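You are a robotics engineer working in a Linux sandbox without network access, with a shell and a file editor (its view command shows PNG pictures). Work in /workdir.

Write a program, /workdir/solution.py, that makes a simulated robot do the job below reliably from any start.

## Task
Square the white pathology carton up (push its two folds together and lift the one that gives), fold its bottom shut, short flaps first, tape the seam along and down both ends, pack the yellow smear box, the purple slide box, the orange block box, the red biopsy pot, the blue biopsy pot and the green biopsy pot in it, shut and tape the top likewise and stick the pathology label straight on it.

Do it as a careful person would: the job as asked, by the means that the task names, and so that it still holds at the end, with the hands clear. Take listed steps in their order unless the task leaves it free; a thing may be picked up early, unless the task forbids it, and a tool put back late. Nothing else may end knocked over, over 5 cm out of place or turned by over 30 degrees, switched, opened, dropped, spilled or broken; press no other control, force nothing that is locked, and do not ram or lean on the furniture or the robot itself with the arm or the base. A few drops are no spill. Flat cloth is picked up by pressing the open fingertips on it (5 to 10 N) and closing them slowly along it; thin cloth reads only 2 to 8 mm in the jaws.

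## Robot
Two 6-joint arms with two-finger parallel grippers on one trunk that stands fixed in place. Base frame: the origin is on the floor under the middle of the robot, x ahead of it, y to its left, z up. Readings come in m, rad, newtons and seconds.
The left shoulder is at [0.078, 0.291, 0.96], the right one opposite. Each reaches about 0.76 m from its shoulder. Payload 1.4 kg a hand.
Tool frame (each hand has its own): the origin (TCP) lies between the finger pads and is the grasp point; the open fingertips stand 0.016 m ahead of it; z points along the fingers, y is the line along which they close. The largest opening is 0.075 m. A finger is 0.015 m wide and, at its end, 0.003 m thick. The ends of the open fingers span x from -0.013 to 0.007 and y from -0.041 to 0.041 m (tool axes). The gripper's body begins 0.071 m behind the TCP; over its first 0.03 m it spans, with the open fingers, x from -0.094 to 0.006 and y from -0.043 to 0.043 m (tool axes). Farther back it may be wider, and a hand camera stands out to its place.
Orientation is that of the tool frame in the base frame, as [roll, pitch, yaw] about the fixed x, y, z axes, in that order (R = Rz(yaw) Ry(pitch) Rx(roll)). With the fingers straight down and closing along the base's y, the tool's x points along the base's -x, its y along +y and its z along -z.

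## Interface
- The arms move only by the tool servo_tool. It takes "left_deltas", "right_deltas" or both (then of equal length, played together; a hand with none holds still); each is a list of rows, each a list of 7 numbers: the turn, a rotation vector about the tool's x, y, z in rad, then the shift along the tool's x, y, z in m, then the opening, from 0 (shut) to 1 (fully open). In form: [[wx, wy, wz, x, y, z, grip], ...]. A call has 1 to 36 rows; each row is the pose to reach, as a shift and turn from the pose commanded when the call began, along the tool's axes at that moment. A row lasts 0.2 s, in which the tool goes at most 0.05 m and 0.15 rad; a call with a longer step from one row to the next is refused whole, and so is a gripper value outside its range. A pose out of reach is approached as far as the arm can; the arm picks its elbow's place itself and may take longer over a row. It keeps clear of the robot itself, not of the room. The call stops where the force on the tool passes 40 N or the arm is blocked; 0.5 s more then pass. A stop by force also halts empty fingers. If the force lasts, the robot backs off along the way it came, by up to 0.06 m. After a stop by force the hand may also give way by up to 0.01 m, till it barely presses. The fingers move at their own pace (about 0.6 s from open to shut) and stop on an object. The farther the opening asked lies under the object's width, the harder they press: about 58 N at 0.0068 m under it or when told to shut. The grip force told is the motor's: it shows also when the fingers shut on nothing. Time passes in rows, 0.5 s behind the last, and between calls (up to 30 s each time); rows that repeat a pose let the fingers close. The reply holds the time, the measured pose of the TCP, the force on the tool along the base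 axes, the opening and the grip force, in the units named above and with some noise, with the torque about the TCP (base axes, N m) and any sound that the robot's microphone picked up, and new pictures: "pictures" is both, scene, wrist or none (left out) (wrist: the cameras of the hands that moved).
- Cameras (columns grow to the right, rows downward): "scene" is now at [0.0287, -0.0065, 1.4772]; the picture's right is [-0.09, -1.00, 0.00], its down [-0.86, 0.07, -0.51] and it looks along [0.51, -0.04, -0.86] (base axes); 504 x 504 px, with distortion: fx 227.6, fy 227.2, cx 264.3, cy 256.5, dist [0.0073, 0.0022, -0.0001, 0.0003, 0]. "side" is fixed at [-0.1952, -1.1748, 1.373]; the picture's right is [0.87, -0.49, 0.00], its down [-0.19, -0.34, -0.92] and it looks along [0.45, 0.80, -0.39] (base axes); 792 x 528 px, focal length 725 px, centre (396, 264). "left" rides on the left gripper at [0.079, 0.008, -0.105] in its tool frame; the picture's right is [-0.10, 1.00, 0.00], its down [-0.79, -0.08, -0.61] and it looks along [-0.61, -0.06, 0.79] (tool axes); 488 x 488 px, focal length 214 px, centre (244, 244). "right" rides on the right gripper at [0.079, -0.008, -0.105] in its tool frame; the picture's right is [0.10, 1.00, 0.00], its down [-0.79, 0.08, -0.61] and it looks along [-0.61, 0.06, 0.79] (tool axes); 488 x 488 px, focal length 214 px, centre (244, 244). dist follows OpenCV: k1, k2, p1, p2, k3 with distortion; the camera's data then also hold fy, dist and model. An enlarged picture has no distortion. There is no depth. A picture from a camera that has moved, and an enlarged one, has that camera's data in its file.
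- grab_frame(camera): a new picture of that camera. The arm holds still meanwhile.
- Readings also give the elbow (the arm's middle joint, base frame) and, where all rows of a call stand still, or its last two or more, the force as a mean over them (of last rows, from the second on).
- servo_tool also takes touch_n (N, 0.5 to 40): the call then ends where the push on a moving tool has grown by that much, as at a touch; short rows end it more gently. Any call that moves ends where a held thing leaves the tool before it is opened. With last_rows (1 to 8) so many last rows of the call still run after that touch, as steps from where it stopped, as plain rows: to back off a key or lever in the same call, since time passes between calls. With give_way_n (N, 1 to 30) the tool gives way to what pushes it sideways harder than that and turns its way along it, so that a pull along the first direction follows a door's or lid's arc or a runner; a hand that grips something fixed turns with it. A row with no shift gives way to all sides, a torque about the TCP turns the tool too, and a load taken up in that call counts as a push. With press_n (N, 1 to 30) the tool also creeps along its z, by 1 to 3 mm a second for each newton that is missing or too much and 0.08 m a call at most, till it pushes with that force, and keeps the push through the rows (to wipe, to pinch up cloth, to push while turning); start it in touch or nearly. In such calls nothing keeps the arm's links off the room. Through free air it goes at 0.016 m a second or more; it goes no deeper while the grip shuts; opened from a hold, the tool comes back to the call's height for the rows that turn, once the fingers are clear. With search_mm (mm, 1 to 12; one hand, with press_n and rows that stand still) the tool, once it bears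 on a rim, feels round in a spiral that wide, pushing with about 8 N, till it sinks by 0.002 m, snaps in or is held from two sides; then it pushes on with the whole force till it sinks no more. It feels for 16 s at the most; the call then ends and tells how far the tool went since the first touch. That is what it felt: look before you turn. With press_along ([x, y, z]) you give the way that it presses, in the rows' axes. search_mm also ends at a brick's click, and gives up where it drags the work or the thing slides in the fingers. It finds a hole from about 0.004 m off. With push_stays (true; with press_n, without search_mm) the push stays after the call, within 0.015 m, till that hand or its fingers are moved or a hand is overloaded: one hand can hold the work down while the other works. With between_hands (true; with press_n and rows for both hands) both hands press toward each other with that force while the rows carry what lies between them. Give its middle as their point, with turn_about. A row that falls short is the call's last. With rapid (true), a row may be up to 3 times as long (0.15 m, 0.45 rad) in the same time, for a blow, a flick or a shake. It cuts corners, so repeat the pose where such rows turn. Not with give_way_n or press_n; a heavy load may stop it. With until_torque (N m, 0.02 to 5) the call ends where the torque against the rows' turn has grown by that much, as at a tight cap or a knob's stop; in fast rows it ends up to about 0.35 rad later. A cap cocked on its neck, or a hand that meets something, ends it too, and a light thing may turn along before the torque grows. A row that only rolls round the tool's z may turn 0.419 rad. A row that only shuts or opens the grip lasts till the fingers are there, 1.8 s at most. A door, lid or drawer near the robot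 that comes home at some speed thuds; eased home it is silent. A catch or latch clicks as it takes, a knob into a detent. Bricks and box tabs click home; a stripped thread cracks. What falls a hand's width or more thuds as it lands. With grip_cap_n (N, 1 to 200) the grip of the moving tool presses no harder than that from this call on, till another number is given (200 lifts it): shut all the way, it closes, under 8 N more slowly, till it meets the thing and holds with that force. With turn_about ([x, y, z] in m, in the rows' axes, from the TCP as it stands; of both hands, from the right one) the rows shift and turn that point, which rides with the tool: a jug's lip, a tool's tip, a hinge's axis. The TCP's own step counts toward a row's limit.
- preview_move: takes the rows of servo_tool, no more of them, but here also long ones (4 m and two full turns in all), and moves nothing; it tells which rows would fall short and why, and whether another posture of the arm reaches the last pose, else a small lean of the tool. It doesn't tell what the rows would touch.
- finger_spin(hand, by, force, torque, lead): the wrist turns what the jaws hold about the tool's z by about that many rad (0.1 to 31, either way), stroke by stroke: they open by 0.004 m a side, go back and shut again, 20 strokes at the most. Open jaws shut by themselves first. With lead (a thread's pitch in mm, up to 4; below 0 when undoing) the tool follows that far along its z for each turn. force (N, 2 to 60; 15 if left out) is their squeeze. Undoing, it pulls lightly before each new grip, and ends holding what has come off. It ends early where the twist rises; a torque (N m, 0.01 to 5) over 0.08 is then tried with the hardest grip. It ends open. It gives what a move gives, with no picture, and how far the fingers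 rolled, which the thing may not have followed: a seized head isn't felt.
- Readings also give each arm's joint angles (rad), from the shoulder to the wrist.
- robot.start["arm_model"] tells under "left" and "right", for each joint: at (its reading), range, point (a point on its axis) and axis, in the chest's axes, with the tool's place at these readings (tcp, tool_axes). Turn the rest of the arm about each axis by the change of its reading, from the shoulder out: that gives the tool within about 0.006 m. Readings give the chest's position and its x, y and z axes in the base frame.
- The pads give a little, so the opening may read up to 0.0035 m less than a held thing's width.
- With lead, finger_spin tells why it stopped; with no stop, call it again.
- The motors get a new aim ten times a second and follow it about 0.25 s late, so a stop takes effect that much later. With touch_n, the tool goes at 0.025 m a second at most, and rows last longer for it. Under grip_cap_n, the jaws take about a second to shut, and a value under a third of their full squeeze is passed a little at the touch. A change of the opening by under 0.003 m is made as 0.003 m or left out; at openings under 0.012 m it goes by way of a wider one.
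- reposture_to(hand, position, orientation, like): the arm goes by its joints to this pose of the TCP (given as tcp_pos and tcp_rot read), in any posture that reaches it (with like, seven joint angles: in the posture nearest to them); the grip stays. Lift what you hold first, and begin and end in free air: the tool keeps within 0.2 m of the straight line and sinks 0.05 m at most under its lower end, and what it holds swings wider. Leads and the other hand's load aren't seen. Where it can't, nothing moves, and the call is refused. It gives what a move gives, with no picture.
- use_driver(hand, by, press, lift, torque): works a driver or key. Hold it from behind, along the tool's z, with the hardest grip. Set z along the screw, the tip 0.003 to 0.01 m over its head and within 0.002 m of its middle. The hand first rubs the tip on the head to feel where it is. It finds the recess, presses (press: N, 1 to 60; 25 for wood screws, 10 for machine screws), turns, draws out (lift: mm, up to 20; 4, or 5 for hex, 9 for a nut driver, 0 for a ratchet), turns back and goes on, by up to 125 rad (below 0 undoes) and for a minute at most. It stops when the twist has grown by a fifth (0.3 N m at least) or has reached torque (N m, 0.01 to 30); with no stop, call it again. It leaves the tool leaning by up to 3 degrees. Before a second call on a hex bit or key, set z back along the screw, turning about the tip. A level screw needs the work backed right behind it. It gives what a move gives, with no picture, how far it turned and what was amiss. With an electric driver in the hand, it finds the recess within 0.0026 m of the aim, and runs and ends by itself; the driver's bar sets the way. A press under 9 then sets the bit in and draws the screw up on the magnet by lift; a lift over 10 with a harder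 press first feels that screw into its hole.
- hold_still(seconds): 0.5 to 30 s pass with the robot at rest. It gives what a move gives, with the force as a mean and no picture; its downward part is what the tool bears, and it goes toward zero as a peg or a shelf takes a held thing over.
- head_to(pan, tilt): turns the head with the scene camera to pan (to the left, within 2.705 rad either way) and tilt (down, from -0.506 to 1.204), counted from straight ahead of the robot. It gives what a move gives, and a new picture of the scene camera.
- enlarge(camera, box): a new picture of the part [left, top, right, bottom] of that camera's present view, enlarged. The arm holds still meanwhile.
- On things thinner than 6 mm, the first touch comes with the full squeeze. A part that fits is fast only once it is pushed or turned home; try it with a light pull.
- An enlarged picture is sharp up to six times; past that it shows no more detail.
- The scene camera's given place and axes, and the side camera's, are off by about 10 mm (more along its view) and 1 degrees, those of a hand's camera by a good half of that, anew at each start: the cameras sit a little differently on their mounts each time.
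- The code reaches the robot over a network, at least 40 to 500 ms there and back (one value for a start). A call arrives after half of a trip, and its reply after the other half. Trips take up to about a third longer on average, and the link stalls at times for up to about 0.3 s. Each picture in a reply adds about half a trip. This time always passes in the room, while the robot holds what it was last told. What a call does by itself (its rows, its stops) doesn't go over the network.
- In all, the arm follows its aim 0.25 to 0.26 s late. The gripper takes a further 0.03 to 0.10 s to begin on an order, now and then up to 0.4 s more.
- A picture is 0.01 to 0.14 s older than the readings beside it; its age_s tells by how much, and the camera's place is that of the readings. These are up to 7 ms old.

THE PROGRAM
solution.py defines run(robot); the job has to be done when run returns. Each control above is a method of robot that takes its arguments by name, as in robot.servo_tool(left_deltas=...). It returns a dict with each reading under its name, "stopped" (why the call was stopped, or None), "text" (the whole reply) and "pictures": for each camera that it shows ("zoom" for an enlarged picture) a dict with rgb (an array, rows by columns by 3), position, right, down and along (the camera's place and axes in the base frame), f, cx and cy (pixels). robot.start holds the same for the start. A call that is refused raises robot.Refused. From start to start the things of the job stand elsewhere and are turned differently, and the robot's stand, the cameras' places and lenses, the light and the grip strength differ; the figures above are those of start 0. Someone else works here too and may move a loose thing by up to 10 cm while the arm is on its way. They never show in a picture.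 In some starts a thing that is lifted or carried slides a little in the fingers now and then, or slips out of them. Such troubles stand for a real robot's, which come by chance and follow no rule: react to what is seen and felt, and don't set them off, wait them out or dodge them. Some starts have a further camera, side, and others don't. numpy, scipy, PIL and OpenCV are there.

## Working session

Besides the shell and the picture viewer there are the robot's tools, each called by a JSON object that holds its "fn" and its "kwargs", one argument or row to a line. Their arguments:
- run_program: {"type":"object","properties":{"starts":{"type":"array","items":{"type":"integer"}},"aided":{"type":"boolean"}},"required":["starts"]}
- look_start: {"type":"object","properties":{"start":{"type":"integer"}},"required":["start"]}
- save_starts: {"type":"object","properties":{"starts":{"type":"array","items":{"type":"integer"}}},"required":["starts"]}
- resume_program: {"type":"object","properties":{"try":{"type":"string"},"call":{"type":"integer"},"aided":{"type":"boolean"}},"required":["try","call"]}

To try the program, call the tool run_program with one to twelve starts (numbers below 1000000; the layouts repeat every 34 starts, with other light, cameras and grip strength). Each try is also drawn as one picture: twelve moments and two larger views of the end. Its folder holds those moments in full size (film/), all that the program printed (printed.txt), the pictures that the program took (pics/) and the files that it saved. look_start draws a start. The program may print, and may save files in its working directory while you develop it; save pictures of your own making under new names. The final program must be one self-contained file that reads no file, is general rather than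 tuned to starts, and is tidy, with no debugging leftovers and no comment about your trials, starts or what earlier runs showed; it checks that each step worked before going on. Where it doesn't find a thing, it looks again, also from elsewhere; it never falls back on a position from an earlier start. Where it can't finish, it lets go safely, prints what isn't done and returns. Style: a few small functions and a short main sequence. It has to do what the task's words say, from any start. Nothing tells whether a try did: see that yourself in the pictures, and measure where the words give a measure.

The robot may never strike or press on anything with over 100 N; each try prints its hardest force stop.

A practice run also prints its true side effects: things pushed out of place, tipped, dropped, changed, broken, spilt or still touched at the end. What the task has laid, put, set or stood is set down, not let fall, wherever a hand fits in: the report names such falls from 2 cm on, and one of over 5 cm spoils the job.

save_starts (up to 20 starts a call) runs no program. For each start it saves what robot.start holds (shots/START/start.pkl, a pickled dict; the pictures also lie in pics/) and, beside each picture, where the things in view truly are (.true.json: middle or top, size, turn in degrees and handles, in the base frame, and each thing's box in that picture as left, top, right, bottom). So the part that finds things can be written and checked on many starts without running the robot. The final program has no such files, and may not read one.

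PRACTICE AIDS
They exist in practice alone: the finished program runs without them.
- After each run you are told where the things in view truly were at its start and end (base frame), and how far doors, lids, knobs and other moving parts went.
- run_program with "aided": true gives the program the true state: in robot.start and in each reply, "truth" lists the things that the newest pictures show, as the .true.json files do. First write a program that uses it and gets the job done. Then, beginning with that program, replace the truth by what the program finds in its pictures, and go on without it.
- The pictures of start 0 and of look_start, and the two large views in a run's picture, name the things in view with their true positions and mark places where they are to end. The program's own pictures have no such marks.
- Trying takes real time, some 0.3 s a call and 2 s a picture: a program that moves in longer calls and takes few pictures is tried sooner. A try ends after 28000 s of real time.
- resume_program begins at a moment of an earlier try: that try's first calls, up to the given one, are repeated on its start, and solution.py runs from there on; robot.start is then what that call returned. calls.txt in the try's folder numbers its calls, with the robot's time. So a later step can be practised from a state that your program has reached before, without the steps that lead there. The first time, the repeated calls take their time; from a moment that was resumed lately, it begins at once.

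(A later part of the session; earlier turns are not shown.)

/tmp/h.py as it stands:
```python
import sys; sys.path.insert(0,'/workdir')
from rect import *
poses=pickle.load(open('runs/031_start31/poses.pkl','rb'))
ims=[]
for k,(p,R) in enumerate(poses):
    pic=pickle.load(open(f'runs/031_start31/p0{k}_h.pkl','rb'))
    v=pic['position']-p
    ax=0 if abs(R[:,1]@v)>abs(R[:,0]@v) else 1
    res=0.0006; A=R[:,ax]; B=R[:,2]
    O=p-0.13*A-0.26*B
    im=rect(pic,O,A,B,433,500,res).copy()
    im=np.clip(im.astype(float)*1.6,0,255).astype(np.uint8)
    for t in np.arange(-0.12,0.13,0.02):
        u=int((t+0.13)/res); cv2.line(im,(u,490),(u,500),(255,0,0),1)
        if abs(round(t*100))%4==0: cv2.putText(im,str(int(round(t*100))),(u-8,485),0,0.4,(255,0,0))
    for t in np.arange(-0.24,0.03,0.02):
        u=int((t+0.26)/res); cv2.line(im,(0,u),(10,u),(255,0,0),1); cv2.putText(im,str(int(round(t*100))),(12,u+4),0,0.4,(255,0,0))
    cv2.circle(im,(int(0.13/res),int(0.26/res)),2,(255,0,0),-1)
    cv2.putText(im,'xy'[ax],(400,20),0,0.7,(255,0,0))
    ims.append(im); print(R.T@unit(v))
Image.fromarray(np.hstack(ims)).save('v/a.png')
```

```bash
cd /workdir && cat src/c_job.py
```

```text
# ---------------------------------------------------------------- the carton

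TIP = np.array([-0.0035, 0, 0.016])
FOLDING, TAPING = Pose((0.425, 0), 20, 0), Pose((0.508, -0.016), 55, 0)


def approach(bot, find, poses):
    """Bring hands to the poses (p, R, grip) that belong to a thing, and look again from there until it stays where it is."""
    thing, before = find(), None
    for _ in range(5):
        for h, pose in poses(thing).items():
            bot.travel(h, *pose[:3])
        if before is not None and thing.off(before) < 0.012:
            bot.settle(*poses(thing), tries=3)
            return thing
        before, thing = thing, find()
    raise Trouble('a thing does not stay in its place')


def slide_flat(bot, scene):
    """Press on the flat carton with both hands and slide it to where they can get at its folds."""
    goal = scene.spot(Pose((0.42, 0), 5, TABLE), 0.11, 0.2, 25)

    def pressing(flat, share=0, z=0.05, force=0):
        swing = np.clip(goal.angle - flat.angle, -45, 45)
        line = Pose(flat.top + share * (goal.top - flat.top), swing * (share - 0.5), TABLE)
        return {h: (line.at(0, 0.1 * s, z), lean(line.U, -s * line.V, 25, 20), 0, -force * Z) for h, s in ENDS}

    for _ in range(4):
        if scene.find_flat().off(goal) < 0.03:
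            return
        bot.use(TIP)
        flat = approach(bot, scene.find_flat, pressing)
        bot.both([pressing(flat, 0, 0.009), pressing(flat, 0, 0.009, 6)], speed=0.04)
        bot.both([pressing(flat, share, 0.009, 6) for share in (0.3, 0.7, 1.03)], speed=0.05)
        bot.both([pressing(flat, 1, 0.009), pressing(flat, 1)], speed=0.08)
        scene.expect_box(Pose(goal.top, flat.angle + np.clip(goal.angle - flat.angle, -45, 45), TABLE))


def square_up(bot, scene):
    """Push the two folds together, lift the right one and fold it past square, as it springs back."""
    left, right = bot.arm['left'], bot.arm['right']

    def at_folds(flat, z=0.05):
        R = lean(flat.U, flat.V, 20)
        return {'left': (flat.at(0, 0.195, z + 0.003), turn(-np.radians(38) * flat.U) @ R, 0),
                'right': (flat.at(0, -0.193, z), turn(np.radians(16) * flat.U) @ R, 1)}

    left.tip, right.tip = np.array([0.002, -0.003, 0.016]), np.array([0.002, -0.0375, 0.016])
    flat = approach(bot, scene.find_flat, at_folds)
    X = -flat.V
    bot.both([at_folds(flat, 0.02)])
    bot.settle()
    bot.move({h: [pose, (None, None, None, -3 * Z)] for h, pose in at_folds(flat, 0).items()}, speed=0.03)
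    pl, pr = np.r_[left.goal[:2], left.at[2]], np.r_[right.goal[:2], right.at[2] + 0.008]
    bot.go('right', pr, push=NO_PUSH, speed=0.03)
    bot.settle('right', within=0.0007, tries=3)
    bot.move({'left': [(pl + 0.008 * X,)], 'right': [(pr - 0.018 * X,)]}, speed=0.01)
    bot.move({'left': [(None, None, None, 4 * X - 2 * Z)], 'right': [(None, None, None, -4 * X)]}, speed=0.03)
    pr, span = right.at.copy(), np.linalg.norm(right.at - left.at)
    for force in range(8, 33, 4):
        up = min(0.025, (force - 4) * 0.003)
        along = force * (X + up / 0.37 * Z)
        bot.move({'left': [(None, None, None, along - 2 * Z)], 'right': [(pr + up * Z, None, None, -along)]}, speed=0.03)
        dev('say', 'squeeze', force, span, span - np.linalg.norm(right.at - left.at), right.at[2] - pr[2])
        if span - np.linalg.norm(right.at - left.at) > 0.012:
            break

    def fold(a, along, down):
        return pr + 0.15 * ((cosd(a) - 1) * X + sind(a) * Z) - 0.012 * Z, None, None, -along * X - down * Z

    bot.move({'left': [(None, None, None, 4 * X - 3 * Z)], 'right': [fold(20, 4, 0)]}, speed=0.03)
    bot.move({'left': [(None, None, None, 2 * X - 3 * Z)], 'right': [fold(a, 2, max(0, a - 55) / 5) for a in range(20, 96, 5)]}, speed=0.06)
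    bot.go('right', *fold(98, 0.5, 10))
    dev('square')
    bot.move({'left': [(None, None, None, NO_PUSH), (left.goal - 0.03 * X + 0.03 * Z,), (left.goal - 0.17 * X + 0.13 * Z,)]})
    bot.move({'right': [fold(a, 0, 10) for a in range(100, 121, 5)]}, speed=0.06)
    dev('120')
    bot.move({'right': [fold(a, 0, 8) for a in range(125, 141, 5)]}, speed=0.06, rest=30)
    dev('overfolded')
    bot.move({'right': [fold(a, 0, 2) for a in range(140, 84, -5)]}, speed=0.08)
    dev('back')
    bot.move({'right': [(fold(a, 0, 0)[0] + way, None, None, NO_PUSH) for a, way in ((85, 0.005 * Z), (75, 0.012 * Z), (85, 0.05 * (X + Z)))]}, speed=0.05)
    dev('left')
    scene.expect_box(flat.moved(0, 0.075).raised(LYING))
    bot.park()


def stand_up(bot, scene, rim):
    """Pinch the upper flap at the lying carton's near end, and stand the carton with that end up."""
    arm, h = bot.arm['right'], 'right'
    box = scene.spot(FOLDING.raised(rim), 0.0765, 0.1115)

    def pinch(U, pitch):
        return frame(sind(pitch) * U - cosd(pitch) * Z, np.cross(U, Z))

    def at_flap(tube, back=0.05, down=0.025):
        R = pinch(tube.U, 55)
        return {h: (tube.at(-0.0505 - back, 0, -down) - 0.056 * R[:, 2], R, 1)}

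    def tilted(a, up):
        tall = rim - TABLE + 0.068
        p = box.at(0.153 * cosd(a) - tall * sind(a) - 0.0765, 0, TABLE - rim + tall * cosd(a) + 0.153 * sind(a) + up)
        return p, pinch(box.U, 25 - 0.25 * a)

    arm.tip = np.zeros(3)
    tube = approach(bot, scene.find_box, at_flap)
    bot.both([at_flap(tube, 0), at_flap(tube, 0, 0)], speed=0.06)
    bot.go(h, grip=0, rest=7, grip_cap_n=20)
    bot.move({h: [(arm.goal + 0.11 * Z,), tilted(20, 0.03)]}, speed=0.12)
    dev('carried')
    bot.move({h: [tilted(20, -0.002)]}, speed=0.04)
    bot.go(h, grip=0.4, rest=2, grip_cap_n=200)
    bot.move({h: [tilted(a, -0.005) for a in (15, 8, 0)]}, speed=0.06)
    bot.go(h, arm.goal - 0.06 * arm.R[:, 2], grip=0.6)
    scene.expect_box(box)
    bot.park()


def on_flap(hinge, inward, R, a, force, grip=0, radius=0.057):
    """The fingertip's waypoint for pressing a flap to a degrees from upright."""
    along, out = sind(a) * inward + cosd(a) * Z, sind(a) * Z - cosd(a) * inward
    gap = 0.002 + 0.0095 * abs(R[:, 0] @ out) + 0.003 * abs(R[:, 1] @ out)
    return hinge + radius * along + gap * out, R, grip, -force * out


def plough(bot, scene, h, side):
    """Push a short flap in, with the other hand behind the carton."""
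    other = HANDS[h == 'left']

    def ready(box):
        n = -side * box.V
        R = lean(-n, box.U, 53, 15) if other == 'left' else lean(-n, box.U, 35, 20) @ yawed(180)
        return {other: (box.at(0, -0.149 * side, -0.04), R, 1),
                h: (box.at(0.012, 0.1865 * side, 0.035), lean(n, box.U, 2.5 * side - 7.5, 25), 0)}

    bot.use(TIP)
    box = approach(bot, scene.find_box, ready)
    U, n, R = box.U, -side * box.V, bot.arm[h].R
    hinge, stop = box.at(0.012, 0.1115 * side, 0), box.at(0, -0.119 * side, -0.04)
    bot.go(other, stop, speed=0.1)
    bot.settle()
    way = [(hinge - 0.045 * n + 0.033 * Z,), (hinge - 0.015 * n + 0.033 * Z, R, 0, 2.5 * n - 3 * Z), (hinge + 0.02 * n + 0.033 * Z,)]
    way += [on_flap(hinge, n, R, 60, 4.5)] + [on_flap(hinge, n, lean(n, U, 0, 20), a, 4.5) for a in (75, 90)]
    bot.move({h: way, other: [(stop, None, 1, -f * n) for f in (0, 2, 2, 1.5, 0.5, 0)]}, speed=0.04)
    dev('ploughed')
    bot.move({h: [on_flap(hinge, n, lean(n, U, 0, 20), a, 0) for a in (70, 50)] + [(hinge + 0.11 * Z - 0.03 * n, lean(n, U, 20, 30))],
              other: [(stop,), (stop,), (stop + 0.04 * n + 0.03 * Z,)]}, speed=0.1)
    scene.expect_flap(LEFT if side > 0 else RIGHT, 45)


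def fold_short_flaps(bot, scene):
    """Plough each short flap in, then fold both far past square, as they spring back."""
    def pressed(box, a, force, up=0):
        pitch = np.interp(a, [110, 135, 160], [38, 32, 19])
        return {h: on_flap(box.at(0.012, 0.1115 * s, up), -s * box.V, lean(-s * box.V, box.U, pitch, 17), a, force, radius=0.06) for h, s in ENDS}

    for h, side in ENDS[::-1]:
        plough(bot, scene, h, side)
    bot.use(TIP)
    box = approach(bot, scene.find_box, lambda box: pressed(box, 30, 0, 0.03))
    bot.both([pressed(box, 45, 0), pressed(box, 70, 4)] + [pressed(box, a, a / 24) for a in (90, 105, 120, 135)], speed=0.05, rest=2)
    dev('overfolded')
    bot.both([pressed(box, a, 0) for a in (110, 90, 75)] + [pressed(box, 75, 0, 0.085)], speed=0.1)
    for flap in (LEFT, RIGHT):
        scene.expect_flap(flap, 80)
    bot.park()


def pinched(box, side, a, back=0, down=0):
    """The left hand's waypoint for holding a long flap by its left end, folded to a degrees."""
    along = cosd(a) * Z - side * sind(a) * box.U
    R = turn(np.radians(10) * (a / 84) ** 3 * box.U) @ frame(-cosd(27) * box.V - sind(27) * along, -along)
    return box.at(0.0765 * side, 0.086, 0) + 0.045 * along - back * R[:, 2], R, None, -down * Z


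def pinch_flap(bot, scene, side):
    bot.arm['left'].tip = TIP
    box = approach(bot, scene.find_box, lambda box: {'left': (*pinched(box, side, 0, 0.06)[:2], 0.5)})
    bot.move({'left': [pinched(box, side, 0)]}, speed=0.08)
    bot.go('left', grip=0, rest=6, grip_cap_n=30)
    return box


def leave_flap(bot, box, side, a):
    bot.go('left', grip=0.4, rest=3, grip_cap_n=200)
    bot.move({'left': [pinched(box, side, a, 0.06)]})


def shift_box(bot, scene, place):
    """Pinch the far long flap and slide the carton to a new place."""
    bot.park('right')
    box = scene.spot(place.raised(pinch_flap(bot, scene, 1).top[2]), 0.0765, 0.1115)
    bot.move({'left': [pinched(box, 1, 0)]}, speed=0.06, spin=0.3)
    leave_flap(bot, scene.expect_box(box, 0, scene.flaps), 1, 0)


def fold_long_flaps(bot, scene):
    """Fold each long flap with a pinch; for the first, the right fingers keep the short flaps out of its way."""
    for side in (1, -1):
        bot.park('right')
        box = pinch_flap(bot, scene, side)
        if side == 1:
            bot.arm['right'].tip = TIP
            bot.travel('right', box.at(-0.012, 0, 0.1), lean(box.U, box.V, 36), 1)
            bot.go('right', box.at(-0.012, 0, 0.035))
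            bot.settle('right')
            bot.go('right', box.at(-0.012, 0, -0.018), speed=0.05)
        bot.move({'left': [pinched(box, side, a, 0, 4) for a in (15, 30, 45)]}, speed=0.05, spin=0.4)
        if side == 1:
            bot.move({'right': [(box.at(-0.015, 0, 0.1),), (box.at(-0.06, -0.06, 0.13),)]})
        bot.move({'left': [pinched(box, side, a, 0, 6) for a in (60, 72, 84)]}, spin=0.4, rest=40)
        dev('84')
        bot.move({'left': [pinched(box, side, a) for a in (65, 45)]}, spin=0.4)
        leave_flap(bot, box, side, 45)
        scene.expect_flap(FAR if side > 0 else NEAR, 43)
        dev('rest.')


def hold_shut(bot, scene):
    """Press both long flaps shut with the open left fingers, one on each."""
    arm = bot.arm['left']

    def over(box, z, grip=1, force=0, share=1):
        middle = 0.038 * (sind(scene.flaps[NEAR]) - sind(scene.flaps[FAR]))
        return box.at(share * middle, 0.06, z), lean(-box.V, box.U, 38), grip, -force * Z

    arm.tip = TIP
    for _ in range(3):
        box = approach(bot, scene.find_box, lambda box: {'left': over(box, 0.08)})
        bot.move({'left': [over(box, 0.066)]}, speed=0.04)
        bot.settle('left', within=0.001)
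        bot.move({'left': [over(box, 0.04), over(box, 0.025, 0.9, 6, 0.5), over(box, 0.01, 0.7, 18, 0)]}, speed=0.04, rest=3)
        scene.expect_box(box, 0, [90] * 4)
        dev('held')
        box = scene.find_box()
        if min(scene.flaps[[FAR, NEAR]]) > 75:
            return box
        bot.move({'left': [(None, None, None, NO_PUSH), (arm.goal + 0.1 * Z,)]}, speed=0.06)
        scene.expect_box(box, 0, [43, 88] * 2)
    raise Trouble('the long flaps do not shut')


def tip_over(bot, scene):
    """Lift the carton by the near top corners of its ends, between two finger pads, and let it down on its far side."""
    tube = scene.spot(Pose((0.4865, 0), 8, LYING), 0.15, 0.113)
    edge = tube.moved(-0.1265, 0).raised(TABLE)

    def held(p, angle, pitch, gap=0, force=5):
        U, V, _ = yawed(angle).T
        ahead, behind = sind(pitch) * U - cosd(pitch) * Z, -cosd(pitch) * U - sind(pitch) * Z
        return {h: (p + s * (0.113 + gap) * V, frame(cosd(32) * ahead - s * sind(32) * V, behind), 1, -s * force * V) for h, s in ENDS}

    def corner(a):
        return edge.at(0.21 * sind(a - 40), 0, 0.21 * cosd(a - 40))

    bot.park()
    for h, s in ENDS:
        bot.arm[h].tip = np.array([-0.003, s * 0.0375, 0.016])
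    box = approach(bot, scene.find_box, lambda box: held(box.at(-0.073, 0, -0.003), box.angle, 55, 0.02))
    start = box.at(-0.058, 0, -0.018)
    bot.both([held(start, box.angle, 55, 0.012, 0)], speed=0.06)
    bot.settle()
    bot.both([held(start, box.angle, 55, 0, 0), held(start, box.angle, 55)], speed=0.03)
    lift = [held(np.r_[(start + (corner(54) - start) * t)[:2], corner(min(54 * t, 40))[2] + 0.012], box.angle + (edge.angle - box.angle) * t, 55 - 40 * t)
            for t in np.linspace(0, 1, 7)[1:]]
    bot.both(lift + [held(corner(a), edge.angle, 15) for a in range(54, 91, 9)], speed=0.05)
    dev('tipped')
    bot.both([held(corner(90), edge.angle, 15, 0, 0), held(corner(90), edge.angle, 15, 0.02, 0), held(corner(90) + 0.06 * Z, edge.angle, 30, 0.04, 0)], speed=0.08)
    scene.expect_box(tube)
    bot.park()
```

```bash
cd /workdir && cat src/d_tape.py src/z_main.py && cat go.sh build.sh solution.py
```

```text
# ---------------------------------------------------------------- the tape

GRIPPED = np.diag([1., -1, -1])
DOWN = np.diag([-1., 1, -1])
ROLLER = np.array([0.2345, -0.034, 0])


def gun_shape(place, axes):
    """Spheres that cover the tape gun, for a tool that is at place on its handle with these axes."""
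    roll = [((0.126 + 0.04 * cosd(a), 0.025 + 0.04 * sind(a), z) for z in (-0.015, 0.015)) for a in range(0, 360, 45)]
    shape = beads(((-0.05, 0, 0), (0.07, 0, 0), 0.015), ((0.2345, -0.034, -0.016), (0.2345, -0.034, 0.016), 0.013),
                  ((0.07, 0, -0.023), (0.23, -0.03, -0.023), 0.006), *[(*ends, 0.014) for ends in roll])
    return np.column_stack([(shape[:, :3] - [place, 0, 0]) @ axes, shape[:, 3]])


def on_handle(gun, place, axes, up=0):
    """The right hand's pose on the handle of the lying gun."""
    return gun.at(place, 0, up - 0.004), gun.axes @ axes


def take_gun(bot, scene, place, axes):
    arm = bot.arm['right']
    arm.tip = np.zeros(3)
    gun = approach(bot, scene.find_gun, lambda gun: {'right': (*on_handle(gun, place, axes, 0.05), 0.9)})
    bot.go('right', *on_handle(gun, place, axes), speed=0.06)
    bot.settle('right')
    bot.go('right', grip=0, rest=4, grip_cap_n=200)
    del bot.things['gun'], bot.things['handle']
    arm.take(4.1, np.array([0.117 - place, 0.01, 0]) @ axes, gun_shape(place, axes))
    bot.go('right', *on_handle(gun, place, axes, 0.035), speed=0.08)


def lay_gun(bot, scene, place, axes, gun):
    arm = bot.arm['right']
    arm.tip = np.zeros(3)
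    p, R = on_handle(gun, place, axes)
    bot.travel('right', p + 0.035 * Z, R, speed=0.15)
    bot.settle('right')
    bot.go('right', p + 0.003 * Z, speed=0.05)
    arm.drop()
    bot.move({'right': [(p,), (p,), (p, R, 0.8), (p,), (p,), (p + 0.06 * Z,)]})
    scene.expect_gun(gun)


def gun_rest(bot, scene):
    """A free place where the hand can take the gun either way round."""
    arm = bot.arm['right']
    radius, facing, roll = grid(np.arange(0.24, 0.45, 0.02), np.arange(-90, 50, 3), [-104, -90, -76, 76, 90, 104]).T
    places = np.column_stack([arm.chain.points[0, :2] + radius[:, None] * np.column_stack([cosd(facing), sind(facing)]), facing + roll])
    points = np.vstack([patch(0.06, 0.055) + [0.13, 0.025, 0], patch(0.04, 0.025) + [0.21, -0.025, 0], patch(0.06, 0.025)]) + (TABLE + 0.025) * Z
    work = [scene.spot(pose, 0.0765, 0.1115).block(0.085, 0.125, 0, 1) for pose in (FOLDING, TAPING)]
    room = scene.room(poses_spread(places, points), np.arange(len(points)) < 81, [scene.box.block(0.08, 0.115, -1, 1), *work])
    cost = 10 * (0.045 - room).clip(0) + 0.2 * np.linalg.norm(places[:, :2] - scene.home.top[:2], axis=1)
    for values in places[cost.argsort()[:300]]:
        gun = Pose(values, values[2], TABLE + 0.029)
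        postures = [arm.chain.solve(*on_handle(gun, 0.035, axes, up)) for axes in (DOWN, GRIPPED) for up in (0, 0.06)]
        if all(q is not None and arm.chain.slack(q) > 0.08 and bot.clearance('right', q, 0.9, ('table', 'gun', 'handle')) > 0.015 for q in postures):
            dev('rest', gun.values, room[(places == values).all(1)][0])
            return gun
    raise Trouble('there is no room to turn the tape gun')


def turn_gun(bot, scene):
    """Lay the gun so that the hand can take it the other way round, which the wrist needs for taping."""
    scene.rest = gun_rest(bot, scene)
    take_gun(bot, scene, 0.03, DOWN)
    lay_gun(bot, scene, 0.03, DOWN, scene.rest)


def return_gun(bot, scene):
    take_gun(bot, scene, 0.03, DOWN)
    lay_gun(bot, scene, 0.03, DOWN, scene.home)


def roll_along(bot, stops, into, force, drag=NO_PUSH):
    """Roll the tape on along a face through the stops (p, R), at the depth that is felt."""
    arm = bot.arm['right']
    for p, R in stops:
        bot.go('right', p + into * ((arm.goal - p) @ into), R, push=force * into + drag, speed=0.04, rest=0)
        arm.learn(into)
        dev('roll', arm.at - p)
        if abs((arm.goal - p) @ into) > 0.022:
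            raise Trouble('the roller lost the carton')


def tape(bot, scene):
    """Run one strip up the right end, along the seam and down the left end, and cut it."""
    left, right = bot.arm['left'], bot.arm['right']
    bot.park('right')
    box = hold_shut(bot, scene)
    take_gun(bot, scene, 0.04, GRIPPED)
    U, V = box.U, box.V
    right.tip, lie = GRIPPED @ (ROLLER - [0.04, 0, 0]), GRIPPED

    def gun(tilt):
        return np.column_stack([-Z, -V, -U]) @ yawed(tilt) @ lie.T

    def at(v, z):
        return box.at(0, v, z)

    bot.travel('right', box.at(-0.1, -0.17, -0.01), gun(-25), speed=0.18)
    middle, lie = scene.sight_gun(0.04, GRIPPED)
    right.tip = middle + lie @ ROLLER
    dev('roller')
    bot.go('right', at(-0.155, -0.047), gun(-25), speed=0.1)
    bot.settle('right', tries=3)
    bot.go('right', at(-0.128, -0.05), speed=0.04)
    roll_along(bot, [(at(-0.125, z), gun(-25)) for z in (-0.05, -0.04, -0.03, -0.02, -0.01)], V, 7)
    p = right.goal
    bot.move({'right': [(p + 0.01 * Z, None, None, 4 * V), (p + 0.02 * Z, None, None, V), (p + 0.028 * Z + 0.008 * V, None, None, NO_PUSH),
                        (p + 0.025 * Z + 0.022 * V,)]}, speed=0.03)
    roll_along(bot, [(at(-0.098, 0.014), gun(-25))], -Z, 3)
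    roll_along(bot, [(at(v, 0.014), gun(-25)) for v in (-0.096, -0.08, -0.06, -0.04, -0.02)], -Z, 8)
    askew = box.moved(0, 0, 0, -18)
    bot.move({'left': [(None, None, None, NO_PUSH), (left.goal + 0.025 * Z,), (box.at(0.063, 0.05, 0.03), lean(-askew.V, askew.U, 48, -40), 0),
                       (box.at(0.063, 0.05, 0.015),)]}, speed=0.08)
    bot.settle('left')
    bot.move({'left': [(box.at(0.063, 0.05, 0.003),), (None, None, None, -18 * Z)]}, speed=0.04)
    dev('beside')
    roll_along(bot, [(at(v, 0.014), gun(tilt)) for v, tilt in ((0, -20), (0.02, -10), (0.04, 0), (0.06, 15), (0.08, 28), (0.098, 38))], -Z, 8)
    p = right.goal
    bot.move({'right': [(p + 0.008 * V, None, None, -3 * Z), (p + 0.02 * V, None, None, NO_PUSH), (p + 0.036 * V - 0.006 * Z, gun(46))]}, speed=0.03)
    bot.track([{'right': (p + 0.034 * V - 0.032 * Z, gun(50), None, NO_PUSH)}], speed=0.03, within=0.003, most=3)
    dev('roll', right.at - right.goal)
    dev('say', right.push, (p - box.top) @ box.axes)
    down = (right.goal - box.top)[2]
    bot.go('left', push=4 * V - 18 * Z)
    roll_along(bot, [(at(0.125, down), gun(50))], -V, 2, -1.5 * Z)
    roll_along(bot, [(at(0.125, down - z), gun(50)) for z in (0, 0.01, 0.02, 0.03, 0.04)], -V, 6, -1.5 * Z)
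    dev('rolled')
    for tilt in (42, 34, 26, 18):
        bot.go('right', R=gun(tilt), push=-4 * V, spin=0.3)
        dev('cut', tilt)
        if bot.heard('snap'):
            break
    bot.move({'right': [(None, None, None, NO_PUSH), (right.goal + 0.02 * V, gun(42)), (right.goal + 0.02 * V + 0.1 * Z, gun(20))]}, speed=0.08)
    dev('taped')
    bot.move({'left': [(None, None, None, NO_PUSH), (left.goal + 0.04 * (Z + U),)]})
    bot.park('left')
    lay_gun(bot, scene, 0.04, GRIPPED, scene.rest)


def survey(bot, scene):
    bot.park()
    scene.calibrate()
    scene.survey()
    for h in HANDS:
        scene.calibrate_hand(h)


STEPS = [('survey', survey), ('slide', slide_flat), ('square', square_up),
         ('stand', lambda bot, scene: stand_up(bot, scene, UPTURNED)),
         ('shorts', fold_short_flaps), ('gunturn', turn_gun),
         ('shift', lambda bot, scene: shift_box(bot, scene, TAPING)),
         ('longs', fold_long_flaps), ('tape', tape), ('tipover', tip_over),
         ('stand2', lambda bot, scene: stand_up(bot, scene, UPRIGHT)),
         ('shorts2', fold_short_flaps),
         ('shift2', lambda bot, scene: shift_box(bot, scene, TAPING)),
         ('longs2', fold_long_flaps), ('tape2', tape), ('gunback', return_gun)]
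#!/bin/bash
# go.sh "runs/N stage"|"" until "talk,stages" [start|all]: build, configure the dev stub, dry run; ONLY=a,b picks the steps
cd /workdir; ./build.sh; export OMP_NUM_THREADS=1 OPENBLAS_NUM_THREADS=1
printf "import sys; sys.path.insert(0,'/workdir')\nfrom h import staged\ndef run(robot): staged(robot)\n" > solution.py
python - "$1" "$2" "$3" "$ONLY" <<'Q'
import sys,json; json.dump({'from':sys.argv[1],'until':sys.argv[2],'talk':sys.argv[3].split(','),'only':[s for s in sys.argv[4].split(',') if s]},open('/workdir/conf.json','w'))
Q
[ "$4" = none ] || python h.py $4 2>&1 | tail -${TAIL:-36} | cut -c1-${CUT:-220}
#!/bin/bash
cat /workdir/src/[a-z]_*.py > /workdir/main.py
import sys; sys.path.insert(0,'/workdir')
from h import staged
def run(robot): staged(robot)
```

```bash
cd /workdir && cat src/b_eyes.py && cat h.py
```

```text
# ---------------------------------------------------------------- pictures

BASE = np.zeros(3), np.eye(3)


def outline(*polygons):
    """The sides of polygons, as segments."""
    return np.concatenate([np.stack([p, np.roll(p, -1, 0)], 1) for p in map(np.asarray, polygons)])


def rectangle(centre, a, b):
    return np.asarray(centre) + np.array([[-1, -1], [1, -1], [1, 1], [-1, 1]]) @ np.array([a, b])


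def circle(centre, radius, axes=np.eye(3), count=24):
    angles = np.arange(count) * 360 / count
    return centre + radius * np.column_stack([cosd(angles), sind(angles)]) @ axes.T[:2]


class View:
    """A picture and its camera. mount is the camera's own shift and turn; blind holds the spheres that cover the arms."""

    def __init__(self, picture, mount, blind=beads(), carrier=BASE):
        p, R = carrier
        self.given = R.T @ (picture['position'] - p), R.T @ np.column_stack([picture[k] for k in ('right', 'down', 'along')])
        self.focal = np.array([picture['f'], picture.get('fy', picture['f'])])
        self.centre = np.array([picture['cx'], picture['cy']]) - 0.5
        self.rgb, self.blind = picture['rgb'].astype(np.float32), blind
        self.tone = cv2.GaussianBlur(np.log(self.rgb + 15), (0, 0), 0.8)
        self.place(mount, carrier)

    def place(self, mount, carrier=BASE):
        (eye, axes), (p, R) = self.given, carrier
        self.eye, self.axes = p + R @ (eye + axes @ mount[:3]), R @ axes @ turn(mount[3:])

    def project(self, points):
        local = (points - self.eye) @ self.axes
        return self.centre + self.focal * local[..., :2] / local[..., 2:]

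    def on_level(self, pixels, z):
        rays = np.concatenate([(pixels - self.centre) / self.focal, np.ones(np.shape(pixels)[:-1] + (1,))], -1) @ self.axes.T
        return self.eye + rays * (z - self.eye[2]) / rays[..., 2:]

    def pixel_size(self, point):
        return (point - self.eye) @ self.axes[:, 2] / self.focal[0]

    def sample(self, image, pixels, border=cv2.BORDER_REPLICATE):
        flat = pixels.reshape(len(pixels), -1, 2).astype(np.float32)
        return cv2.remap(image, flat, None, cv2.INTER_LINEAR, borderMode=border).reshape(pixels.shape[:-1] + image.shape[2:])

    def shows(self, points, panels=np.zeros((0, 4, 3))):
        """Which points lie in the picture, and behind neither an arm nor one of these parallelograms."""
        pixels, rays = self.project(points), points - self.eye
        seen = ((pixels > 3) & (pixels < np.array(self.rgb.shape[1::-1]) - 4)).all(-1) & (rays @ self.axes[:, 2] > 0.03)
        far, spheres = np.linalg.norm(rays, axis=1)[:, None], self.blind[:, :3] - self.eye
        along = rays @ spheres.T / far
        seen &= ~(((spheres ** 2).sum(1) - along ** 2 < self.blind[:, 3] ** 2) & (along > 0.04) & (along < far + self.blind[:, 3])).any(1)
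        for corner, a, _, b in panels:
            basis = np.linalg.inv(np.column_stack([a - corner, b - corner, unit(np.cross(a - corner, b - corner))]))
            start, step = basis @ (self.eye - corner), rays @ basis.T
            t = -start[2] / step[:, 2]
            hit = start[:2] + t[:, None] * step[:, :2]
            seen &= ~((t > 0) & (t < 1 - 0.004 / far[:, 0]) & ((hit > -0.01) & (hit < 1.01)).all(1))
        return seen

    def marks(self, segments, panels):
        """Visible places on the segments: their segment, how far along it they lie, and the normal in the picture."""
        ends = self.project(segments)
        runs = ends[:, 1] - ends[:, 0]
        lengths = np.linalg.norm(runs, axis=1) + 1e-9
        counts = np.ceil(lengths.clip(0, 900) / 9).astype(int)
        index = np.repeat(np.arange(len(segments)), counts)
        share = np.concatenate([(np.arange(n) + 0.5) / n for n in counts])[:, None]
        seen = self.shows(between(segments, index, share), panels)
        return index[seen], share[seen], (runs / lengths[:, None])[index[seen]] @ np.array([[0, 1], [-1, 0]])

    def edges(self, pixels, normals, reach):
        """For each place, how many pixels along its normal the best edge lies, and how strong that is."""
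        steps = np.arange(-reach - 2, reach + 3)
        across = pixels[:, None] + steps[:, None] * normals[:, None]
        profile = np.mean([self.sample(self.tone, across + k * normals[:, None, ::-1] * [1, -1]) for k in (-2, 0, 2)], 0)
        slope = np.linalg.norm(profile[:, 2:] - profile[:, :-2], axis=-1)
        before, here, after = slope[:, :-2], slope[:, 1:-1], slope[:, 2:]
        best = ((here >= before) * (here >= after) * np.sqrt(here) * np.exp(-(steps[2:-2] / reach) ** 2)).argmax(1)
        before, here, after = (a[np.arange(len(best)), best] for a in (before, here, after))
        peak = (here >= before) & (here >= after)
        return best - reach + peak * 0.5 * (after - before) / (np.abs(2 * here - before - after) + 1e-6), here * peak

    def support(self, segments, panels, part):
        """How many places on a part of a wire model lie on clear edges, less half of those that do not."""
        index, share, normals = self.marks(segments[part], panels)
        if not len(index):
            return 0
        strength = self.edges(self.project(between(segments[part], index, share)), normals, 2)[1]
        return (np.clip(strength / 0.15, 0, 1.2) - 0.2).sum()

    def search(self, shape, guess, span, swing):
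        """The place (x, y, angle, ...) within span and swing of the guess where most of a wire model lies on edges."""
        step = max(0.004, span / 24)
        blur = step / self.pixel_size(np.r_[guess[:2], 0.8])
        dx, dy = (cv2.Sobel(self.tone, -1, *order) / 4 for order in ((1, 0), (0, 1)))
        maps = [np.clip(np.linalg.norm(dx * cosd(a) + dy * sind(a), axis=-1) / 0.08 - 0.4, 0, 1) *
                (np.linalg.norm(dx * cosd(a) + dy * sind(a), axis=-1) > 1.8 * np.linalg.norm(dx * sind(a) - dy * cosd(a), axis=-1))
                for a in range(0, 180, 15)]
        maps = np.array([cv2.GaussianBlur(cv2.dilate(cv2.medianBlur(m.astype(np.float32), 3), np.ones((1 + int(blur),) * 2)), (0, 0), blur / 2) for m in maps])
        maps[:, [0, -1]] = maps[:, :, [0, -1]] = 0
        line = np.arange(-span, span + step / 2, step)
        shifts = np.stack(np.meshgrid(line, line, [0]), -1).reshape(-1, 1, 3)
        found = []
        for angle in guess[2] + np.arange(-swing, swing + 1, 3):
            values = np.r_[guess[:2], angle, guess[3:]]
            segments, panels = shape(values)
            index, share, normals = self.marks(segments, panels)
            pixels = np.clip(self.project(between(segments, index, share) + shifts).round().astype(int), 0, np.array(maps.shape[:0:-1]) - 1)
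            scores = maps[np.round(bearing(normals.T) / 15).astype(int) % 12, pixels[..., 1], pixels[..., 0]].sum(1) / (len(index) + 20)
            values[:2] += shifts[scores.argmax(), 0, :2]
            found.append((scores.max(), values))
        return max(found, key=lambda pair: pair[0])[1]


def between(segments, index, share):
    return segments[index, 0] * (1 - share) + segments[index, 1] * share


def fit(shape, guess, spread, views, reaches=(10, 6, 4, 3)):
    """Draw a wire model onto the edges in the views. Gives its values, and for each segment its places seen and those found."""
    values, spread = np.array(guess, float), np.array(spread, float)
    for reach in reaches:
        segments, panels = shape(values)
        marks = [(view, *view.marks(segments, panels)) for view in views]
        marks = [mark for mark in marks if len(mark[1])]
        if not marks:
            return values, np.zeros(len(segments)), np.zeros(len(segments))
        wanted, strength = np.hstack([view.edges(view.project(between(segments, i, s)), n, reach) for view, i, s, n in marks])

        def across(x):
            segments = shape(x)[0]
            return np.concatenate([(view.project(between(segments, i, s)) * n).sum(1) for view, i, s, n in marks])

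        slopes = np.column_stack([across(values + 0.01 * d) - across(values - 0.01 * d) for d in np.diag(spread)]) / 0.02
        trust, step = np.clip(strength / 0.06 - 0.5, 0, 1), np.zeros(len(values))
        for scale in np.geomspace(reach, reach / 4, 6):
            weighted = slopes.T * trust / (1 + ((wanted - slopes @ step) / scale) ** 2) ** 2 / 4
            step = np.linalg.solve(weighted @ slopes + np.eye(len(step)), weighted @ wanted + (guess - values) / spread)
        values = values + step * spread
    index = np.concatenate([mark[1] for mark in marks])
    found = (trust > 0.2) & (np.abs(wanted - slopes @ step) < 2)
    return values, np.bincount(index, minlength=len(segments)), np.bincount(index, found, len(segments))
"""dev harness"""
import os, sys, pickle, json, time, traceback
from PIL import Image
import main as m
from main import *
np.set_printoptions(precision=3, suppress=True, linewidth=200)
def ii(v): return '[' + ' '.join(str(int(round(x))) for x in np.ravel(v)) + ']'
def short(n): return n.replace('white pathology carton', 'C')
def conf(): return json.load(open('/workdir/conf.json'))
G = {}
def line():
    f = sys._getframe(2)
    while f.f_code.co_name in ('go', 'both', 'track', 'move', 'travel', 'approach', 'park'): f = f.f_back
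    return f'{f.f_code.co_name[:8]}:{f.f_lineno}'
class DevBot(Bot):
    def __init__(self, robot):
        self.n = 0; self.T = {}; self.fresh = []; self.stage = ''; self.worst = {}; self.pn = 0
        Bot.__init__(self, robot); self.upd(robot.start); self.side = robot.start['pictures'].get('side')
    @property
    def fake(self): return isinstance(self.robot, Fake)
    def upd(self, r):
        if r.get('pictures') and r.get('truth') is not None:
            self.fresh = [short(t['name']) for t in r['truth']]
            for t in r['truth']: self.T[short(t['name'])] = t
    def call(self, name, **kw):
        reply = Bot.call(self, name, **kw); self.n += 1; self.upd(reply)
        odd = [l for l in reply.get('text', '').split('\n') if l and not l.startswith(('time', 'left_', 'right_', 'chest', 'head', 'left joints', 'right joints', 'heard', 'stops so far'))]
        if odd and name not in ('enlarge', 'grab_frame', 'head_to'): print('   NOTE', self.n, self.stage, str(odd)[:200])
        if self.heard('thud') or self.heard('crack'): print('   SOUND', self.n, self.stage, self.sounds())
        return reply
    def move(self, paths, **kw):
        ok = Bot.move(self, paths, **kw)
        if self.fake:
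            for h in paths:
                but = [k for k in self.things if k in ('carton', 'table', *G.get('skip', ()))] + (['gun', 'handle'] if line().startswith(('take_gun', 'lay_gun')) else [])
                g = float(self.clearance(h, self.arm[h].wanted, but=but)); s = self.arm[h].chain.slack(self.arm[h].wanted)
                if os.environ.get('GAPS'): print(line(), h[0], round(g, 3), round(s, 2), end=' | ')
                for key, val in ((h[0] + 'gap', g), (h[0] + 'slack', s)):
                    if val < self.worst.get(key, (9,))[0]: self.worst[key] = (round(float(val), 3), line())
        return ok
    def route(self, h, goal, grip, but):
        a = self.arm[h]; w = Bot.route(self, h, goal, grip, but); extra = np.linalg.norm(np.diff(np.vstack([a.wanted, w]), axis=0), axis=1).sum() - np.linalg.norm(goal - a.wanted)
        if extra > max(0.8, self.worst.get('detour', (0,))[0]): self.worst['detour'] = (round(float(extra), 1), line())
        return w
    def sounds(self): return ' '.join(l[7:] for l in self.last['text'].split('\n') if l.startswith('heard'))
    def angles(self):
        T = self.T; return ' '.join(f"{''.join(w[0] for w in k.split()[1:])}={T[k]['now']:.0f}" for k in sorted(self.fresh) if 'now' in T[k] and k.startswith('C '))
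    def save(self, name, rgb, **data):
        Image.fromarray(rgb).save(f'p{self.pn:03d}_{name}.png')
        if data: pickle.dump(dict(data, truth={k: self.T[k] for k in self.fresh}, q={h: (a.q, a.width) for h, a in self.arm.items()}, stage=self.stage), open(f'p{self.pn:03d}_{name}.pkl', 'wb'))
        self.pn += 1
def peek(name, P, size=0.5, cam='side'):
    bot, scene = G['bot'], G['scene']; P = np.array(P, float)
    if cam in HANDS: pic = bot.call('grab_frame', camera=cam)['pictures'][cam]
    elif cam == 'side' and bot.side:
        v = View(bot.side, np.zeros(6)); u, w = v.project(P); H, W = v.rgb.shape[:2]; h = min(size / 2 / v.pixel_size(P), W / 2 - 1); hv = h * H / W
        u = np.clip(u, h, W - h); w = np.clip(w, hv, H - hv); pic = bot.call('enlarge', camera=cam, box=[int(u - h), int(w - hv), int(u + h), int(w + hv)])['pictures']['zoom']
    else: pic = scene.look(P, size).picture
    bot.save(name, pic['rgb'], pic=pic, mount=scene.mounts, gains=scene.gains, box=scene.box)
def draw(view, out, col=(255, 0, 255)):
    img = np.ascontiguousarray(view.rgb.clip(0, 255).astype(np.uint8)); i, s, n = view.marks(*out)
    for u, v in view.project(between(out[0], i, s)): cv2.circle(img, (int(u + .5), int(v + .5)), 1, col, -1)
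    return img
def dev(tag, *x):
    bot, scene = G['bot'], G['scene']; talk = bot.stage in conf()['talk']
    if tag == 'rest' and (talk or bot.fake): bot.worst['rest'] = (ii(x[0] * [100, 100, 1]), round(float(x[1]), 3))
    if bot.fake: return
    if tag == 'fit':
        name, view, wire, values, seen, found = x; share = found.sum() / (seen.sum() + 1e-9)
        if name != 'carton': bot.save('fit_' + name.split()[0], draw(view, wire(values)), pic=view.picture, blind=view.blind, mount=scene.mounts, gains=scene.gains, values=values, box=scene.box, flaps=getattr(scene, 'flaps', None))
        if name != 'carton' and (talk or share < 0.66): print('   fit', bot.pn - 1, name[:8], f'{share:.2f}/{seen.sum():.0f}', ii(values * (np.r_[1000, 1000, np.ones(len(values) - 2)] if name != 'held' else 1000)), bot.angles() if name == 'carton2' else '')
        return
    if tag == 'hand':
        h, shots, shift, values, share = x; print(f'[{h[0]} {share:.2f}', ii(shift * 1000), ii(np.degrees(values) * 10), end='] ')
        if talk: bot.save('hand', np.vstack([np.hstack([draw(v, flat_wire(scene.box.values))[:330] for v, q in shots[k:k + 4]]) for k in (0, 4)]))
        return
    if not talk or tag == 'rest': return
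    if tag == 'roll': print(ii(x[0] @ scene.box.axes * 1000) + bot.sounds()[:4], end=''); return
    if tag == 'say': print('  ', *[v if isinstance(v, str) else np.round(v, 3) for v in x]); return
    snd = bot.sounds(); offs = [h[0] + ii((a.at - a.goal) * 1000) for h, a in bot.arm.items() if a.push.any() or a.weight or a.error() > 0.004]
    if tag == 'roller':
        a = bot.arm['right']; peek(tag, a.at + 0.08 * Z, 0.42, 'scene'); g = bot.T.get('red tape gun')
        if 'red tape gun' in bot.fresh:
            H, C = np.array(g['handles'][0]), np.array(g['centre']); mid, lie = G['hold']; R = a.rot @ lie; H0 = a.pos + a.rot @ mid; dH, dC = H - H0, C - H0 - R @ [0.0937, 0.016, 0]
            print('   true-model H, C, roller', *[ii(d @ scene.box.axes * 1000) for d in (dH, dC, dH + (dC - dH) * 2.5)])
        return
    if tag == 'peek': tag = x[0]; peek(*x); x = ()
    else: peek(tag, scene.box.top, 0.55)
    t = bot.T.get('C', {}); print('  ', bot.pn - 1, tag, *[np.round(v, 3) for v in x], snd, bot.angles(), *((t['centre'], t['yaw'], t['tilt']) if 'C' in bot.fresh else ()), *offs)
m.dev = dev
class DevScene(Scene):
    def sight_gun(self, *a): G['hold'] = Scene.sight_gun(self, *a); return G['hold']
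    def view(self, picture, *a):
        v = Scene.view(self, picture, *a); v.picture = picture; return v
class FakeScene(Scene):
    def calibrate(self): pass
    def calibrate_hand(self, h):
        for p, R in self.lookouts(h, self.box): self.bot.travel(h, p, R, 1)
        self.bot.park()
    def survey(self):
        D = pickle.load(open(f'/workdir/fake/{self.layout}.pkl', 'rb')); self.free, self.inside = D['free'], D['inside']
        self.expect_box(D['box']); self.home = self.expect_gun(D['gun']); self.expect_label(D['label'])
        for k, p in D['items'].items(): self.expect_item(k, p)
    def find_flat(self): return self.box
    def find_box(self): return self.box
    def find_gun(self): return self.gun
    def sight_gun(self, place, axes): lie = axes.T @ turn([0, 0.06, 0]); return -place * lie[:, 0], lie
    def find_label(self): return self.label
    def find_item(self, name): return self.items[name]
class Fake:
    def __init__(self, start): self.start = start; self.bot = None
    def __getattr__(self, name):
        def f(**kw):
            r = dict(self.bot.last, stopped=None, truth=None, text='', pictures={})
            if name == 'servo_tool':
                for h in HANDS:
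                    st = np.diff(np.vstack([np.zeros(7), kw.get(h + '_deltas', [[0] * 7])]), axis=0)
                    if np.linalg.norm(st[:, 3:6], axis=1).max() > 0.15 or np.linalg.norm(st[:, :3], axis=1).max() > 0.45: print('STEP too long', h, self.bot.stage)
            for h, a in self.bot.arm.items():
                p, R = a.told.pose(a.wanted); r[h + '_tcp_pos'] = p; r[h + '_tcp_rot'] = Rotation.from_matrix(R).as_euler('xyz'); r[h + '_joint angles'] = np.insert(a.wanted, 2, 0)
            return r
        return f
def staged(robot, layout=None, quiet=False):
    C = conf(); steps = list(m.STEPS); names = [n for n, f in steps]; fake = isinstance(robot, Fake); log = []
    if C.get('only'): steps = [(n, getattr(m, n, None) or dict(steps)[n]) for n in C['only']]
    if C['from'] and not quiet:
        run, stage = C['from'].split(); bot, scene = pickle.load(open(f'/workdir/{run}/ck_{stage}.pkl', 'rb')); bot.robot = robot; bot.pn = 0
        if not C.get('only'): steps = steps[names.index(stage) + 1:]
        if fake: scene.__class__ = FakeScene
    else:
        bot = DevBot(robot); scene = (FakeScene if fake else DevScene)(bot); scene.layout = layout
    if fake: robot.bot = bot
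    G.update(bot=bot, scene=scene)
    for name, f in steps:
        bot.stage = name; bot.worst = {}; t = time.time()
        try: f(bot, scene)
        except Trouble as e:
            tb = [x for x in traceback.extract_tb(e.__traceback__) if x.name not in ('staged', '<lambda>', 'go', 'both', 'move', 'travel', 'reach', 'route', '<listcomp>')]
            msg = f"FAIL {name} {' '.join(f'{x.name[:8]}:{x.lineno}' for x in tb)} {e}"
            if quiet: return log + [msg]
            print(msg, 'call', bot.n); break
        if not fake: bot.robot = None; pickle.dump((bot, scene), open(f'ck_{name}.pkl', 'wb')); bot.robot = robot
        if quiet: log += [f'{name} {k}{v}' for k, v in bot.worst.items() if k == 'detour' and v[0] > 1.5 or k == 'rest' and v[1] < 0.015 or k[1:] == 'gap' and v[0] < float(os.environ.get('G', -0.003)) or k[1:] == 'slack' and v[0] < float(os.environ.get('S', 0.01))]
        elif fake: print('==', name, *[f'{k}={v[0]}@{v[1]}' for k, v in bot.worst.items()], f'{time.time() - t:.1f}s')
        else: print(f'== {name} {bot.n}', end=' ' if name not in C['talk'] else '\n')
        if name == C['until']: break
    return log
def dry(n, quiet=True):
    import h
    return h.staged(h.Fake(pickle.load(open(f'/workdir/shots/{n}/start.pkl', 'rb'))), n, quiet)
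if __name__ == '__main__':
    if sys.argv[1:] == ['all']:
        with multiprocessing.Pool(os.cpu_count()) as pool:
            for n, log in enumerate(pool.map(dry, range(34))):
                if log: print(n, *[l.replace("'", '') for l in log], sep=' | ')
    else: dry(int(sys.argv[1]) if len(sys.argv) > 1 else 31, False)
```

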